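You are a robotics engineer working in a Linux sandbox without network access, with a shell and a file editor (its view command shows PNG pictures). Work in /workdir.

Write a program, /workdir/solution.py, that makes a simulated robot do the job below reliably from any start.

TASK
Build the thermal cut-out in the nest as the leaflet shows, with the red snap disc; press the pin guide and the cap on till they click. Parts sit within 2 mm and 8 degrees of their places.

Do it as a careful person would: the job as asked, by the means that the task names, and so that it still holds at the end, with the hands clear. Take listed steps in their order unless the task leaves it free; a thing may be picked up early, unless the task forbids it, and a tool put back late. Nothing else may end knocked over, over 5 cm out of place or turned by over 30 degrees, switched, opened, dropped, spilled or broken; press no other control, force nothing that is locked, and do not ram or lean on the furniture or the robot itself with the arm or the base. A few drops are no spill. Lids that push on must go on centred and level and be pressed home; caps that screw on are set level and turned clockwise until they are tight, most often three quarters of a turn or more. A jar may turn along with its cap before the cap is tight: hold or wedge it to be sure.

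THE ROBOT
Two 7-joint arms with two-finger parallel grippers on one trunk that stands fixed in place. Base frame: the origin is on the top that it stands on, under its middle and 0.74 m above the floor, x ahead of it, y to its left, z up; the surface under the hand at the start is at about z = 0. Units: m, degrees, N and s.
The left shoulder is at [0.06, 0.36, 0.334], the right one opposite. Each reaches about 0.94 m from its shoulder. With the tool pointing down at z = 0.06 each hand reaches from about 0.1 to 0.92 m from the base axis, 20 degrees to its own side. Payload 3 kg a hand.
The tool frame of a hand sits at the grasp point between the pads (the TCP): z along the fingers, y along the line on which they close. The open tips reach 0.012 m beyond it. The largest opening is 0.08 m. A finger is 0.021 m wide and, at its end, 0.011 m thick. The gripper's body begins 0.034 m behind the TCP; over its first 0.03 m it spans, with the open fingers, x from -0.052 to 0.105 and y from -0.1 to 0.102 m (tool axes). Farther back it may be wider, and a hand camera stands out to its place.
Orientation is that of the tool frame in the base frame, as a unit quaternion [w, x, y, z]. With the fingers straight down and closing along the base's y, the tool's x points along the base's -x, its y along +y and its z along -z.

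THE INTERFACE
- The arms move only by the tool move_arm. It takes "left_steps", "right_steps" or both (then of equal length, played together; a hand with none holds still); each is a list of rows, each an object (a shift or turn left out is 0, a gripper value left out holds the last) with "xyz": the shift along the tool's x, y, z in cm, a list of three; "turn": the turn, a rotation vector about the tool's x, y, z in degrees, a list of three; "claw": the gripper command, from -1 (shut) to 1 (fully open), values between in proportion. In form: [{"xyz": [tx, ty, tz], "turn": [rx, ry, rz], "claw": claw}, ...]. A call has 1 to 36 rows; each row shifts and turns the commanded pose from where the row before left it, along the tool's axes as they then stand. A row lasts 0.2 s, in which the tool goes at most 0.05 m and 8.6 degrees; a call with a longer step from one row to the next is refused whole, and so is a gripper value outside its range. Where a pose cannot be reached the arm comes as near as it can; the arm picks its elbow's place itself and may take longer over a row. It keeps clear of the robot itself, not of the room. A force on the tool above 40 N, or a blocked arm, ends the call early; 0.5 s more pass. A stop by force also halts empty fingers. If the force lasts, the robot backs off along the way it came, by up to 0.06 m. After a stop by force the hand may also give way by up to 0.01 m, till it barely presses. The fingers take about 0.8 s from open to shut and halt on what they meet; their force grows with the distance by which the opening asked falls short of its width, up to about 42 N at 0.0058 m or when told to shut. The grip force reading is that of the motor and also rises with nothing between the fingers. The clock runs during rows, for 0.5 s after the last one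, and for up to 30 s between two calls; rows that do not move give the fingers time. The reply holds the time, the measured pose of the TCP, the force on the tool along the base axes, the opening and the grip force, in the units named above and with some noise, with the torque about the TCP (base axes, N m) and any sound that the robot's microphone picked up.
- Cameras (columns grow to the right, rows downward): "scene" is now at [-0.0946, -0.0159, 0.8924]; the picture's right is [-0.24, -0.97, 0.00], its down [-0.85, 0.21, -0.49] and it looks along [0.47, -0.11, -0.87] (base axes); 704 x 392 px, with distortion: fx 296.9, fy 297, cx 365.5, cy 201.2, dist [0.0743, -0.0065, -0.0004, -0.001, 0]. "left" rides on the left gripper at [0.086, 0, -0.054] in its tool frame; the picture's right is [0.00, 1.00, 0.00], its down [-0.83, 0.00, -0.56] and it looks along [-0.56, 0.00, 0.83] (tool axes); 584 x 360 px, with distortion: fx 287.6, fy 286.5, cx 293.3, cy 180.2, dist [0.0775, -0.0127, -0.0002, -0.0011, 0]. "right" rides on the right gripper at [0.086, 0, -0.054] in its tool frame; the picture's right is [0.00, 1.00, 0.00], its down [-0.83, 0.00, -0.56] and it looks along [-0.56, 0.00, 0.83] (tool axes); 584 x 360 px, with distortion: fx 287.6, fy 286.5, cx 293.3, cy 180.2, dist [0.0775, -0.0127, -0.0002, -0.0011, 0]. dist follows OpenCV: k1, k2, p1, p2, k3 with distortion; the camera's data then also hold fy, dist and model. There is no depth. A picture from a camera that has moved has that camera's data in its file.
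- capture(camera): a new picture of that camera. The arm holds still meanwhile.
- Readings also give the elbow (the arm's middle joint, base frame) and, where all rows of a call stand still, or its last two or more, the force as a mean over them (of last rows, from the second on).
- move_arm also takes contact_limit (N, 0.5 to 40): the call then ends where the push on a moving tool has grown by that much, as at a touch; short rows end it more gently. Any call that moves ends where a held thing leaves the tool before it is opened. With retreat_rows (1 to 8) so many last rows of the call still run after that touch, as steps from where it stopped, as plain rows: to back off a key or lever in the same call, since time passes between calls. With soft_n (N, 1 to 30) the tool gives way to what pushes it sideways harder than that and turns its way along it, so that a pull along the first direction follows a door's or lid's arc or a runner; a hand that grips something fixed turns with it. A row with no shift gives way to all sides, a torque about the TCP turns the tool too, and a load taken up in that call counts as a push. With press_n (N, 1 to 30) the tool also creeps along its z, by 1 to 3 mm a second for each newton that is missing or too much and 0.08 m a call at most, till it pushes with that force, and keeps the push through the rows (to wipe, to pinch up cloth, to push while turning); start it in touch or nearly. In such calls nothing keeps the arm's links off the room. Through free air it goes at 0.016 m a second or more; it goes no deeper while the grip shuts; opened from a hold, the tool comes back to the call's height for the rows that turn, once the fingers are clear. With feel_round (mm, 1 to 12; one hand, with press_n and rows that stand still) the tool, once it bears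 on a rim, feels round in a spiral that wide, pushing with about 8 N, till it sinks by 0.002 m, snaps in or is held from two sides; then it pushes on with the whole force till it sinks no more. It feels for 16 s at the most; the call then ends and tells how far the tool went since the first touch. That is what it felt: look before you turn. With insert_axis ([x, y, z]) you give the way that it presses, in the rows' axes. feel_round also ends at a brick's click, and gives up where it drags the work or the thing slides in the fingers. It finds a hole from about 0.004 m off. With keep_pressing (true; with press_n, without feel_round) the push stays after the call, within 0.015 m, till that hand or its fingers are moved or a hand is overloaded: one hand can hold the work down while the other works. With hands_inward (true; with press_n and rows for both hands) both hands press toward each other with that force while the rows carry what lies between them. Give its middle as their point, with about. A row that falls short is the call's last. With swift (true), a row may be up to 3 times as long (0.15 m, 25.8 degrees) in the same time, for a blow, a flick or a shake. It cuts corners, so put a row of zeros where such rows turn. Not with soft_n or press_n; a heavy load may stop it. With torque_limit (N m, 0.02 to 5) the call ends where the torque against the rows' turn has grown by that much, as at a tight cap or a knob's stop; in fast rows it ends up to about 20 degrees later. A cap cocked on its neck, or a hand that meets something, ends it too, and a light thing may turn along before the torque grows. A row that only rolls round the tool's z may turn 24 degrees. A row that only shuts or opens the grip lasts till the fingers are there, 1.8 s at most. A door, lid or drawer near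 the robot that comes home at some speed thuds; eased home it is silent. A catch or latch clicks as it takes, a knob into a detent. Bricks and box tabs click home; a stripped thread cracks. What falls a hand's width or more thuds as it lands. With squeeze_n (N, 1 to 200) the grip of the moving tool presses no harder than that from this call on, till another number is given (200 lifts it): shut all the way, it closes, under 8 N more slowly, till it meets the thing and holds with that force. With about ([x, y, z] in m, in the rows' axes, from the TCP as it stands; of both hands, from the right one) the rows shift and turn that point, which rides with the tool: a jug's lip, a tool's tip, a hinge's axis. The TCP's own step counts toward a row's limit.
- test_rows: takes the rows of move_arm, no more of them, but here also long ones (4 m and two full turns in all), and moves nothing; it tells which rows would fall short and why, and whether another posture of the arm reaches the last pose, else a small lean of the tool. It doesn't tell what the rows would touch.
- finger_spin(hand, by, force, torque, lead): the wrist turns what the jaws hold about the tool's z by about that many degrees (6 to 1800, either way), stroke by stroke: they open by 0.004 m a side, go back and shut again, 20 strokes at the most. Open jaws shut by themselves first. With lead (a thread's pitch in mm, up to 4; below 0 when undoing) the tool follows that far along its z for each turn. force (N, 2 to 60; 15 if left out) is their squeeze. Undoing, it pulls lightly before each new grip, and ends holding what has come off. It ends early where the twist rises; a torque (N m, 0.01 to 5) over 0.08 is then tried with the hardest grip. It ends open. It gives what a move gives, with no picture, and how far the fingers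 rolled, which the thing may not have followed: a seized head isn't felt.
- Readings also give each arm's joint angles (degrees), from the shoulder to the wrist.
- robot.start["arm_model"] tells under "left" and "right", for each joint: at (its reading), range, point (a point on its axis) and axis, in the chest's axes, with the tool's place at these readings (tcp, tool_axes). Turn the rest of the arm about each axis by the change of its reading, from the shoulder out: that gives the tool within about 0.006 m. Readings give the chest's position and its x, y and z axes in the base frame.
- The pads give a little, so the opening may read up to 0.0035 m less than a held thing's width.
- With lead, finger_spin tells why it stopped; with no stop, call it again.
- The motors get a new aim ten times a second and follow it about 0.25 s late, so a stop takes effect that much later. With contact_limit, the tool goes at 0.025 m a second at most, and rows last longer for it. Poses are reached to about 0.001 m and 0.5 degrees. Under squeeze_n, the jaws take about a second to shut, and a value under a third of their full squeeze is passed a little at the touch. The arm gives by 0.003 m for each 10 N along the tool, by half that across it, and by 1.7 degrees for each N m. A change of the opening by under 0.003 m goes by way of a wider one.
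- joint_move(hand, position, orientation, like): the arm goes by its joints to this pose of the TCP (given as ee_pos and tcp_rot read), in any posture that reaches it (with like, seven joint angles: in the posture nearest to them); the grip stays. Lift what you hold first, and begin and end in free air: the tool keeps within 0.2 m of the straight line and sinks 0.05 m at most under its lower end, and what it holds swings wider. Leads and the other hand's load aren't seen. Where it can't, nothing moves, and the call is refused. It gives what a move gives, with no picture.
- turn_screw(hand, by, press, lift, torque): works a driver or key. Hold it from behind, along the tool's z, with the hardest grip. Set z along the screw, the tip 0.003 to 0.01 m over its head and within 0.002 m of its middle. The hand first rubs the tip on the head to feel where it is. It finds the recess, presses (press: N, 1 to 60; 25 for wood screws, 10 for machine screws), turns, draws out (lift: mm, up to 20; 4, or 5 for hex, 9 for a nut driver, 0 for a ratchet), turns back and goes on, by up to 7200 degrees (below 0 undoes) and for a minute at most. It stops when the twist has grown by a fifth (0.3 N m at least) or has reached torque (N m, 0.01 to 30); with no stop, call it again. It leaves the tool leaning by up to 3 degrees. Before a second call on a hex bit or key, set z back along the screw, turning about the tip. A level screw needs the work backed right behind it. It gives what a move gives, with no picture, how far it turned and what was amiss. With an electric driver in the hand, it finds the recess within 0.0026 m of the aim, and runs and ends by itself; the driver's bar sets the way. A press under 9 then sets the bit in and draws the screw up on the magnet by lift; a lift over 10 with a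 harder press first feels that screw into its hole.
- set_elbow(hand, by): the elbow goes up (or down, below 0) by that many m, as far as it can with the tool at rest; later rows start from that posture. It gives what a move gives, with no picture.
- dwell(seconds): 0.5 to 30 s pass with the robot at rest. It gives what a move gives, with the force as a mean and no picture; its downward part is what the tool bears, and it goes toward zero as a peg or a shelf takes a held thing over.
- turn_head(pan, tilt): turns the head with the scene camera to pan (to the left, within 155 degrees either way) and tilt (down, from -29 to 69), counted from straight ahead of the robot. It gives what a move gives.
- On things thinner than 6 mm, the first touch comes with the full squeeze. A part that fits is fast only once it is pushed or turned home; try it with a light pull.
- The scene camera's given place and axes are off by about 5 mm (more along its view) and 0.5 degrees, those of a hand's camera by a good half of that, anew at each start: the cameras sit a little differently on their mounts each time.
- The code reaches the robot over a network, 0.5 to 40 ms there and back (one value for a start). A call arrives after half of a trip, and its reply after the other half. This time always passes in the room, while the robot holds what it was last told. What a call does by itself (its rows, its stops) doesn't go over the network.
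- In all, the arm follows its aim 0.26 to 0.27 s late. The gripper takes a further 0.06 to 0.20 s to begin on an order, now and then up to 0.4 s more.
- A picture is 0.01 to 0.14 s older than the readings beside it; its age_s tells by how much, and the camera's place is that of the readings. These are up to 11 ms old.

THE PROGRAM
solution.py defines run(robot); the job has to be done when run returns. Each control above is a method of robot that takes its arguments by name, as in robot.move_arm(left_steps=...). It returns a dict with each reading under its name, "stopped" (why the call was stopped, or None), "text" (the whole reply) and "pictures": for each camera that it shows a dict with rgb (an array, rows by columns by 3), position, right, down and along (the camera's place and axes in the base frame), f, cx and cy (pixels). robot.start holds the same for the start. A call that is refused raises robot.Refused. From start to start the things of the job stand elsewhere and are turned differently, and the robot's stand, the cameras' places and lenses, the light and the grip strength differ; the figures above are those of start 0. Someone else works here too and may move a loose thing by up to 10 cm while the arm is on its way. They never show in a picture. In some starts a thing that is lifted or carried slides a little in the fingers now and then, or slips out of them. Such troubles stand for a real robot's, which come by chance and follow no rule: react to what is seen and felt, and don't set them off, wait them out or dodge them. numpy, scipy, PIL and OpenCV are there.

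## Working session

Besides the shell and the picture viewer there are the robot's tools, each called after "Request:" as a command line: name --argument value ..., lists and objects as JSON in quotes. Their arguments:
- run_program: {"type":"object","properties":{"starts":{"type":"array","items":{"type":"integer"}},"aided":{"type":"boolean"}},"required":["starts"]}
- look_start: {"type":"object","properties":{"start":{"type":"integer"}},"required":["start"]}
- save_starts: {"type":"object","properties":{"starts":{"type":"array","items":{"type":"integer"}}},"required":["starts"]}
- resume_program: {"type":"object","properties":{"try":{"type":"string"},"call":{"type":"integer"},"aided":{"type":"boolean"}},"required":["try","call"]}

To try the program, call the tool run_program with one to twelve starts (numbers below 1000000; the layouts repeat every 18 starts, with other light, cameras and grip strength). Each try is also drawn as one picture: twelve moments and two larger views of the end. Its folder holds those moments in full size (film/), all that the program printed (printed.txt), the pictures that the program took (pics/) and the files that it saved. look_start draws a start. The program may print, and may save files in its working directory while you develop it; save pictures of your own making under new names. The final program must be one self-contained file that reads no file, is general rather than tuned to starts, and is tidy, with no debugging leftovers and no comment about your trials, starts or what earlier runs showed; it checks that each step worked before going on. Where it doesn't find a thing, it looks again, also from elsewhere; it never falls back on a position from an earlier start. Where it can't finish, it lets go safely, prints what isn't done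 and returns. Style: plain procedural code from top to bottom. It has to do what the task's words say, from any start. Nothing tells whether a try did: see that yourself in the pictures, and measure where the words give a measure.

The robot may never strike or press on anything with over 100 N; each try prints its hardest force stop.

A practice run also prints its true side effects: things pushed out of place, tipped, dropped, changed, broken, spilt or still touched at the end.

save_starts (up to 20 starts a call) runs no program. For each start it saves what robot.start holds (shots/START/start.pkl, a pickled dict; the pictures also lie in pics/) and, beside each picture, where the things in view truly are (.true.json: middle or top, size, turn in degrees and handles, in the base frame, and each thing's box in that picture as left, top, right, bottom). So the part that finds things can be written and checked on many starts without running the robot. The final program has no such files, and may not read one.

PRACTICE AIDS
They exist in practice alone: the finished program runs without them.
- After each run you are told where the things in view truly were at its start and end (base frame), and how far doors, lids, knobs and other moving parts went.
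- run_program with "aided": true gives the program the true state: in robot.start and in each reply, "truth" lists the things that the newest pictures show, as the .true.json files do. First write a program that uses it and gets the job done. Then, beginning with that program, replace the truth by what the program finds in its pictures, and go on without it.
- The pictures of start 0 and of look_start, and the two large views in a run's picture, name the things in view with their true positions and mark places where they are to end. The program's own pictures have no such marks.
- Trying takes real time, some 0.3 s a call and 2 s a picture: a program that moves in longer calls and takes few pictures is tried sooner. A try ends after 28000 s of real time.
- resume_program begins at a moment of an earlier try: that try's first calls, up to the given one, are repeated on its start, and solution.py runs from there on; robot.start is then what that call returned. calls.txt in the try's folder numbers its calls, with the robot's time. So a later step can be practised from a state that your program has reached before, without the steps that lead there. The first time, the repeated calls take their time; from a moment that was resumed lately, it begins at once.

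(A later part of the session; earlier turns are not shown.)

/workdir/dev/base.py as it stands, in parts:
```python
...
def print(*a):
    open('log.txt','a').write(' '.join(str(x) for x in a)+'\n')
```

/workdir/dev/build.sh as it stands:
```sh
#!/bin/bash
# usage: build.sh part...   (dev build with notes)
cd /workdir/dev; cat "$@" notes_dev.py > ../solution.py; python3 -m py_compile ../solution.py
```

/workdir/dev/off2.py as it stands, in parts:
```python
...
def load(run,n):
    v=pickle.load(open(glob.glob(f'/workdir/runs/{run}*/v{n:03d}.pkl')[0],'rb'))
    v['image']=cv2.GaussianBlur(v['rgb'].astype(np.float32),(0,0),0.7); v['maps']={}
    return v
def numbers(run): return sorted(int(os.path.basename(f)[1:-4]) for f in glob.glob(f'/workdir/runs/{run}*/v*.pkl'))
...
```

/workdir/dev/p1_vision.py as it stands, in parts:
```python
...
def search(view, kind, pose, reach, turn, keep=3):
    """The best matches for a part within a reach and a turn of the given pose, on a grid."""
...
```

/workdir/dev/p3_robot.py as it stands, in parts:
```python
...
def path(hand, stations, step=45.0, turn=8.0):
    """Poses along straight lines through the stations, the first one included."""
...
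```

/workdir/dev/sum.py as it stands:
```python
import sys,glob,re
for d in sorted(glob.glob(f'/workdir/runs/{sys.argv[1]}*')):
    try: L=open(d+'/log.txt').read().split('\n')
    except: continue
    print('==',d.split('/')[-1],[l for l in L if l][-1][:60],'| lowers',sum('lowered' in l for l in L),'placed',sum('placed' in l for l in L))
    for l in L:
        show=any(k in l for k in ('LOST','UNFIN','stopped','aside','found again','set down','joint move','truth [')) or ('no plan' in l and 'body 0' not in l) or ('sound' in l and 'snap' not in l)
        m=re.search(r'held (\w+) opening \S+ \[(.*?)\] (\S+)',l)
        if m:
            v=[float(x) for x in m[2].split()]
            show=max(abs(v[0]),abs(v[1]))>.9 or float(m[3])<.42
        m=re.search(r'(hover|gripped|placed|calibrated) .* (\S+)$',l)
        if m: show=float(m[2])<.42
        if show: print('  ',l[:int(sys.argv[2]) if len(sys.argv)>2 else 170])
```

Request:
run_program --starts '[1,4,8,6,9,12,14,16]' --aided true

```text
start 1: the program ran to its end; ended at 502 s after 460 calls; force stops 0; side effects: none; picture: runs/018_start1/film.png
truly, at the start (base frame, m): ceramic body middle [0.163, 0.058, 0.012], turned 32.0 degrees; terminal block middle [0.19, -0.29, 0.007], turned 15.0 degrees; terminal block middle [0.354, -0.091, 0.007], turned 28.0 degrees; contact bridge middle [0.035, -0.132, 0.007], turned 171.0 degrees; red snap disc middle [0.262, 0.148, 0.004], turned -115.0 degrees; pin guide middle [0.352, 0.097, 0.006], turned 46.0 degrees; sensing cap middle [0.268, -0.107, 0.006], turned -77.0 degrees; leaflet middle [0.549, 0.001, 0.133], turned -94.0 degrees; thumb nut middle [0.39, 0.41, 0.008], turned 90.0 degrees; brass spacer middle [0.39, 0.48, 0.006], turned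 -90.0 degrees; blue snap disc middle [0.37, -0.03, 0.004], turned 90.0 degrees; thumb nut middle [0.33, 0.41, 0.008], turned 90.0 degrees; ceramic stand-off middle [0.39, 0.545, 0.01], turned -90.0 degrees; brass spacer middle [0.33, 0.48, 0.006], turned -90.0 degrees; cartridge heater middle [0.258, 0.408, 0.03], turned -90.0 degrees; dial thermometer middle [0.258, 0.47, 0.041], turned -90.0 degrees
truly, at the end (base frame, m): ceramic body middle [0.25, 0.01, 0.028], turned 90.0 degrees; terminal block middle [0.25, 0.031, 0.029], turned 90.0 degrees; pin guide middle [0.25, 0.01, 0.04], turned 90.0 degrees; sensing cap middle [0.25, 0.01, 0.05], turned -76.0 degrees; dial thermometer middle [0.258, 0.47, 0.041], turned -90.0 degrees; thumb nut middle [0.33, 0.41, 0.008], turned 90.0 degrees; thumb nut middle [0.39, 0.41, 0.008], turned 90.0 degrees; brass spacer middle [0.33, 0.48, 0.006], turned -90.0 degrees; brass spacer middle [0.39, 0.48, 0.006], turned -90.0 degrees; ceramic stand-off middle [0.33, 0.545, 0.01], turned -90.0 degrees; ceramic stand-off middle [0.39, 0.545, 0.01], turned -90.0 degrees; finger guard middle [0.39, 0.72, 0.036], turned -90.0 degrees
The cut-out is built.

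start 4: the program ran to its end; ended at 666 s after 549 calls; force stops 0; side effects: none; picture: runs/018_start4/film.png
truly, at the start (base frame, m): ceramic body middle [0.182, 0.261, 0.012], turned -23.0 degrees; terminal block middle [0.43, 0.05, 0.007], turned 126.0 degrees; terminal block middle [0.231, -0.231, 0.007], turned -28.0 degrees; contact bridge middle [0.164, -0.192, 0.007], turned 74.0 degrees; red snap disc middle [0.227, -0.17, 0.004], turned -132.0 degrees; pin guide middle [0.155, -0.078, 0.006], turned 148.0 degrees; sensing cap middle [0.366, -0.122, 0.006], turned -152.0 degrees; leaflet middle [0.572, -0.008, 0.133], turned -93.0 degrees; blue snap disc middle [0.37, -0.03, 0.004], turned 90.0 degrees
truly, at the end (base frame, m): ceramic body middle [0.251, 0.01, 0.028], turned -90.0 degrees; terminal block middle [0.25, 0.032, 0.029], turned 91.0 degrees; pin guide middle [0.251, 0.01, 0.04], turned -90.0 degrees; sensing cap middle [0.251, 0.01, 0.05], turned -122.0 degrees; dial thermometer middle [0.258, 0.47, 0.041], turned -90.0 degrees; cartridge heater middle [0.258, 0.408, 0.03], turned -90.0 degrees; thumb nut middle [0.33, 0.41, 0.008], turned 90.0 degrees; thumb nut middle [0.39, 0.41, 0.008], turned 90.0 degrees; brass spacer middle [0.33, 0.48, 0.006], turned -90.0 degrees; brass spacer middle [0.39, 0.48, 0.006], turned -90.0 degrees; cartridge heater middle [0.258, 0.532, 0.03], turned -90.0 degrees; ceramic stand-off middle [0.33, 0.545, 0.01], turned -90.0 degrees; sample switch middle [0.202, 0.404, 0.022], turned -90.0 degrees; ceramic stand-off middle [0.39, 0.545, 0.01], turned -90.0 degrees; finger guard middle [0.39, 0.72, 0.036], turned -90.0 degrees
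The cut-out is built.

start 8: the program ran to its end; ended at 547 s after 515 calls; force stops 0; side effects: none; picture: runs/018_start8/film.png
truly, at the start (base frame, m): ceramic body middle [0.067, 0.121, 0.012], turned -4.0 degrees; terminal block middle [0.069, -0.244, 0.007], turned -82.0 degrees; terminal block middle [0.318, -0.263, 0.007], turned 98.0 degrees; contact bridge middle [0.269, -0.083, 0.007], turned -173.0 degrees; red snap disc middle [0.346, 0.045, 0.004], turned 153.0 degrees; pin guide middle [0.096, -0.099, 0.006], turned 28.0 degrees; sensing cap middle [0.176, 0.121, 0.006], turned 13.0 degrees; leaflet middle [0.502, 0.009, 0.133], turned -88.0 degrees; thumb nut middle [0.34, 0.41, 0.008], turned 90.0 degrees; thumb nut middle [0.28, 0.41, 0.008], turned 90.0 degrees; brass spacer middle [0.34, 0.48, 0.006], turned -90.0 degrees; blue snap disc middle [0.32, -0.03, 0.004], turned 90.0 degrees
truly, at the end (base frame, m): ceramic body middle [0.201, 0.011, 0.028], turned -90.0 degrees; terminal block middle [0.201, -0.011, 0.029], turned -91.0 degrees; terminal block middle [0.2, 0.032, 0.029], turned 90.0 degrees; red snap disc middle [0.201, 0.011, 0.046], turned 33.0 degrees; pin guide middle [0.201, 0.011, 0.04], turned 90.0 degrees; sensing cap middle [0.201, 0.01, 0.05], turned -19.0 degrees; thumb nut middle [0.34, 0.41, 0.008], turned 90.0 degrees; thumb nut middle [0.28, 0.41, 0.008], turned 90.0 degrees; brass spacer middle [0.34, 0.48, 0.006], turned -90.0 degrees; ceramic stand-off middle [0.34, 0.545, 0.01], turned -90.0 degrees; leaflet middle [0.524, 0.72, 0.133], turned -90.0 degrees
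The cut-out is built.

start 6: the program ran to its end; ended at 508 s after 414 calls; force stops 0; side effects: none; picture: runs/018_start6/film.png
truly, at the start (base frame, m): ceramic body middle [0.222, 0.144, 0.012], turned -29.0 degrees; terminal block middle [0.345, 0.041, 0.007], turned -150.0 degrees; terminal block middle [0.231, -0.199, 0.007], turned -44.0 degrees; contact bridge middle [0.287, -0.289, 0.007], turned -121.0 degrees; red snap disc middle [0.419, -0.148, 0.004], turned 4.0 degrees; pin guide middle [0.209, -0.071, 0.006], turned 165.0 degrees; sensing cap middle [0.191, -0.145, 0.006], turned -95.0 degrees; leaflet middle [0.564, 0.024, 0.133], turned -89.0 degrees; blue snap disc middle [0.42, -0.08, 0.004], turned 90.0 degrees
truly, at the end (base frame, m): ceramic body middle [0.3, -0.04, 0.028], turned -90.0 degrees; terminal block middle [0.3, -0.019, 0.029], turned 90.0 degrees; pin guide middle [0.3, -0.04, 0.04], turned -90.0 degrees; sensing cap middle [0.3, -0.041, 0.05], turned -95.0 degrees; dial thermometer middle [0.308, 0.42, 0.041], turned -90.0 degrees; cartridge heater middle [0.308, 0.358, 0.03], turned -90.0 degrees; cartridge heater middle [0.308, 0.482, 0.03], turned -90.0 degrees; brass spacer middle [0.38, 0.43, 0.006], turned -90.0 degrees; thumb nut middle [0.38, 0.36, 0.008], turned 90.0 degrees; ceramic stand-off middle [0.38, 0.495, 0.01], turned -90.0 degrees; sample switch middle [0.252, 0.354, 0.022], turned -90.0 degrees; brass spacer middle [0.44, 0.43, 0.006], turned -90.0 degrees; thumb nut middle [0.44, 0.36, 0.008], turned 90.0 degrees; ceramic stand-off middle [0.44, 0.495, 0.01], turned -90.0 degrees; finger guard middle [0.44, 0.67, 0.036], turned -90.0 degrees
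The cut-out is built.

start 9: the program ran to its end; ended at 599 s after 476 calls; force stops 0; side effects: none; picture: runs/018_start9/film.png
truly, at the start (base frame, m): ceramic body middle [0.347, 0.204, 0.012], turned 96.0 degrees; terminal block middle [0.319, 0.088, 0.007], turned -97.0 degrees; terminal block middle [0.245, 0.008, 0.007], turned -139.0 degrees; contact bridge middle [0.372, -0.002, 0.007], turned 12.0 degrees; red snap disc middle [0.206, -0.087, 0.004], turned -11.0 degrees; pin guide middle [0.472, 0.009, 0.006], turned 147.0 degrees; sensing cap middle [0.281, -0.184, 0.006], turned 60.0 degrees; leaflet middle [0.622, -0.062, 0.133], turned -91.0 degrees; thumb nut middle [0.44, 0.36, 0.008], turned 90.0 degrees; thumb nut middle [0.38, 0.36, 0.008], turned 90.0 degrees; brass spacer middle [0.44, 0.43, 0.006], turned -90.0 degrees; blue snap disc middle [0.42, -0.08, 0.004], turned 90.0 degrees; brass spacer middle [0.38, 0.43, 0.006], turned -90.0 degrees; cartridge heater middle [0.308, 0.358, 0.03], turned -90.0 degrees; ceramic stand-off middle [0.44, 0.495, 0.01], turned -90.0 degrees; dial thermometer middle [0.308, 0.42, 0.041], turned -90.0 degrees
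truly, at the end (base frame, m): ceramic body middle [0.301, -0.04, 0.028], turned 90.0 degrees; terminal block middle [0.3, -0.019, 0.029], turned 90.0 degrees; pin guide middle [0.301, -0.04, 0.04], turned 90.0 degrees; sensing cap middle [0.301, -0.04, 0.05], turned 60.0 degrees; dial thermometer middle [0.308, 0.42, 0.041], turned -90.0 degrees; cartridge heater middle [0.308, 0.358, 0.03], turned -90.0 degrees; cartridge heater middle [0.308, 0.482, 0.03], turned -90.0 degrees; brass spacer middle [0.38, 0.43, 0.006], turned -90.0 degrees; sample switch middle [0.252, 0.398, 0.022], turned -90.0 degrees; thumb nut middle [0.38, 0.36, 0.008], turned 90.0 degrees; ceramic stand-off middle [0.38, 0.495, 0.01], turned -90.0 degrees; sample switch middle [0.252, 0.354, 0.022], turned -90.0 degrees; brass spacer middle [0.44, 0.43, 0.006], turned -90.0 degrees; thumb nut middle [0.44, 0.36, 0.008], turned 90.0 degrees; ceramic stand-off middle [0.44, 0.495, 0.01], turned -90.0 degrees; finger guard middle [0.44, 0.67, 0.036], turned -90.0 degrees
The cut-out is built.

start 12: the program ran to its end; ended at 566 s after 421 calls; force stops 0; side effects: none; picture: runs/018_start12/film.png
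truly, at the start (base frame, m): ceramic body middle [0.256, 0.208, 0.012], turned 7.0 degrees; contact bridge middle [0.25, -0.159, 0.007], turned 172.0 degrees; red snap disc middle [0.185, 0.014, 0.004], turned -177.0 degrees; pin guide middle [0.377, 0.102, 0.006], turned 100.0 degrees; sensing cap middle [0.509, -0.203, 0.006], turned 32.0 degrees; leaflet middle [0.607, 0.063, 0.133], turned -91.0 degrees; blue snap disc middle [0.42, -0.08, 0.004], turned 90.0 degrees; thumb nut middle [0.44, 0.36, 0.008], turned 90.0 degrees; thumb nut middle [0.38, 0.36, 0.008], turned 90.0 degrees; cartridge heater middle [0.308, 0.358, 0.03], turned -90.0 degrees; brass spacer middle [0.44, 0.43, 0.006], turned -90.0 degrees
truly, at the end (base frame, m): ceramic body middle [0.3, -0.04, 0.028], turned -90.0 degrees; terminal block middle [0.3, -0.018, 0.029], turned 90.0 degrees; terminal block middle [0.3, -0.061, 0.029], turned -90.0 degrees; contact bridge middle [0.3, -0.04, 0.035], turned -91.0 degrees; red snap disc middle [0.3, -0.04, 0.046], turned 153.0 degrees; pin guide middle [0.3, -0.04, 0.04], turned 90.0 degrees; sensing cap middle [0.301, -0.04, 0.05], turned 92.0 degrees; dial thermometer middle [0.308, 0.42, 0.041], turned -90.0 degrees; cartridge heater middle [0.308, 0.358, 0.03], turned -90.0 degrees; cartridge heater middle [0.308, 0.482, 0.03], turned -90.0 degrees; brass spacer middle [0.38, 0.43, 0.006], turned -90.0 degrees; sample switch middle [0.252, 0.398, 0.022], turned -90.0 degrees; thumb nut middle [0.38, 0.36, 0.008], turned 90.0 degrees; ceramic stand-off middle [0.38, 0.495, 0.01], turned -90.0 degrees; sample switch middle [0.252, 0.354, 0.022], turned -90.0 degrees; brass spacer middle [0.44, 0.43, 0.006], turned -90.0 degrees
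The cut-out is built.

start 14: the program ran to its end; ended at 637 s after 592 calls; force stops 0; side effects: none; picture: runs/018_start14/film.png
truly, at the start (base frame, m): ceramic body middle [0.311, 0.241, 0.012], turned 0.0 degrees; terminal block middle [0.19, -0.02, 0.007], turned 121.0 degrees; terminal block middle [0.13, -0.052, 0.007], turned -14.0 degrees; contact bridge middle [0.339, -0.047, 0.007], turned 7.0 degrees; red snap disc middle [0.43, -0.038, 0.004], turned 82.0 degrees; pin guide middle [0.122, 0.061, 0.006], turned -151.0 degrees; sensing cap middle [0.205, -0.131, 0.006], turned -173.0 degrees; leaflet middle [0.583, 0.122, 0.133], turned -90.0 degrees; blue snap disc middle [0.37, 0.02, 0.004], turned 90.0 degrees; thumb nut middle [0.39, 0.46, 0.008], turned 90.0 degrees; thumb nut middle [0.33, 0.46, 0.008], turned 90.0 degrees
truly, at the end (base frame, m): ceramic body middle [0.251, 0.06, 0.028], turned -90.0 degrees; terminal block middle [0.19, -0.02, 0.007], turned 121.0 degrees; terminal block middle [0.251, 0.038, 0.029], turned -90.0 degrees; contact bridge middle [0.339, -0.047, 0.007], turned 7.0 degrees; red snap disc middle [0.43, -0.038, 0.004], turned 82.0 degrees; pin guide middle [0.122, 0.061, 0.006], turned -151.0 degrees; sensing cap middle [0.205, -0.131, 0.006], turned -173.0 degrees
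Not done: the terminal could not be fitted. Still to be fitted: terminal, bridge, guide, disc, cap.

start 16: the program ran to its end; ended at 510 s after 300 calls; force stops 0; side effects: none; picture: runs/018_start16/film.png
truly, at the start (base frame, m): ceramic body middle [0.361, 0.033, 0.012], turned -138.0 degrees; terminal block middle [0.089, 0.108, 0.007], turned 57.0 degrees; terminal block middle [0.312, -0.081, 0.007], turned 38.0 degrees; contact bridge middle [0.196, 0.306, 0.007], turned 142.0 degrees; red snap disc middle [0.335, 0.239, 0.004], turned 180.0 degrees; pin guide middle [0.16, 0.152, 0.006], turned 94.0 degrees; sensing cap middle [0.193, -0.024, 0.006], turned 95.0 degrees; leaflet middle [0.541, 0.157, 0.133], turned -94.0 degrees; blue snap disc middle [0.37, 0.12, 0.004], turned 90.0 degrees; thumb nut middle [0.39, 0.56, 0.008], turned 90.0 degrees; thumb nut middle [0.33, 0.56, 0.008], turned 90.0 degrees
truly, at the end (base frame, m): ceramic body middle [0.245, 0.115, 0.033], turned -91.0 degrees; terminal block middle [0.089, 0.108, 0.007], turned 57.0 degrees; terminal block middle [0.312, -0.081, 0.007], turned 38.0 degrees; contact bridge middle [0.196, 0.306, 0.007], turned 142.0 degrees; red snap disc middle [0.335, 0.239, 0.004], turned 180.0 degrees; pin guide middle [0.16, 0.152, 0.006], turned 94.0 degrees; sensing cap middle [0.193, -0.024, 0.006], turned 95.0 degrees; cartridge heater middle [0.258, 0.558, 0.03], turned -90.0 degrees; dial thermometer middle [0.258, 0.62, 0.041], turned -90.0 degrees; thumb nut middle [0.39, 0.56, 0.008], turned 90.0 degrees; thumb nut middle [0.33, 0.56, 0.008], turned 90.0 degrees; brass spacer middle [0.39, 0.63, 0.006], turned -90.0 degrees; brass spacer middle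 [0.33, 0.63, 0.006], turned -90.0 degrees; leaflet middle [0.541, 0.157, 0.133], turned -94.0 degrees; cartridge heater middle [0.258, 0.682, 0.03], turned -90.0 degrees; ceramic stand-off middle [0.39, 0.695, 0.01], turned -90.0 degrees
Not done: no body was found within reach. Still to be fitted: body, terminal, terminal, bridge, guide, disc, cap.
```

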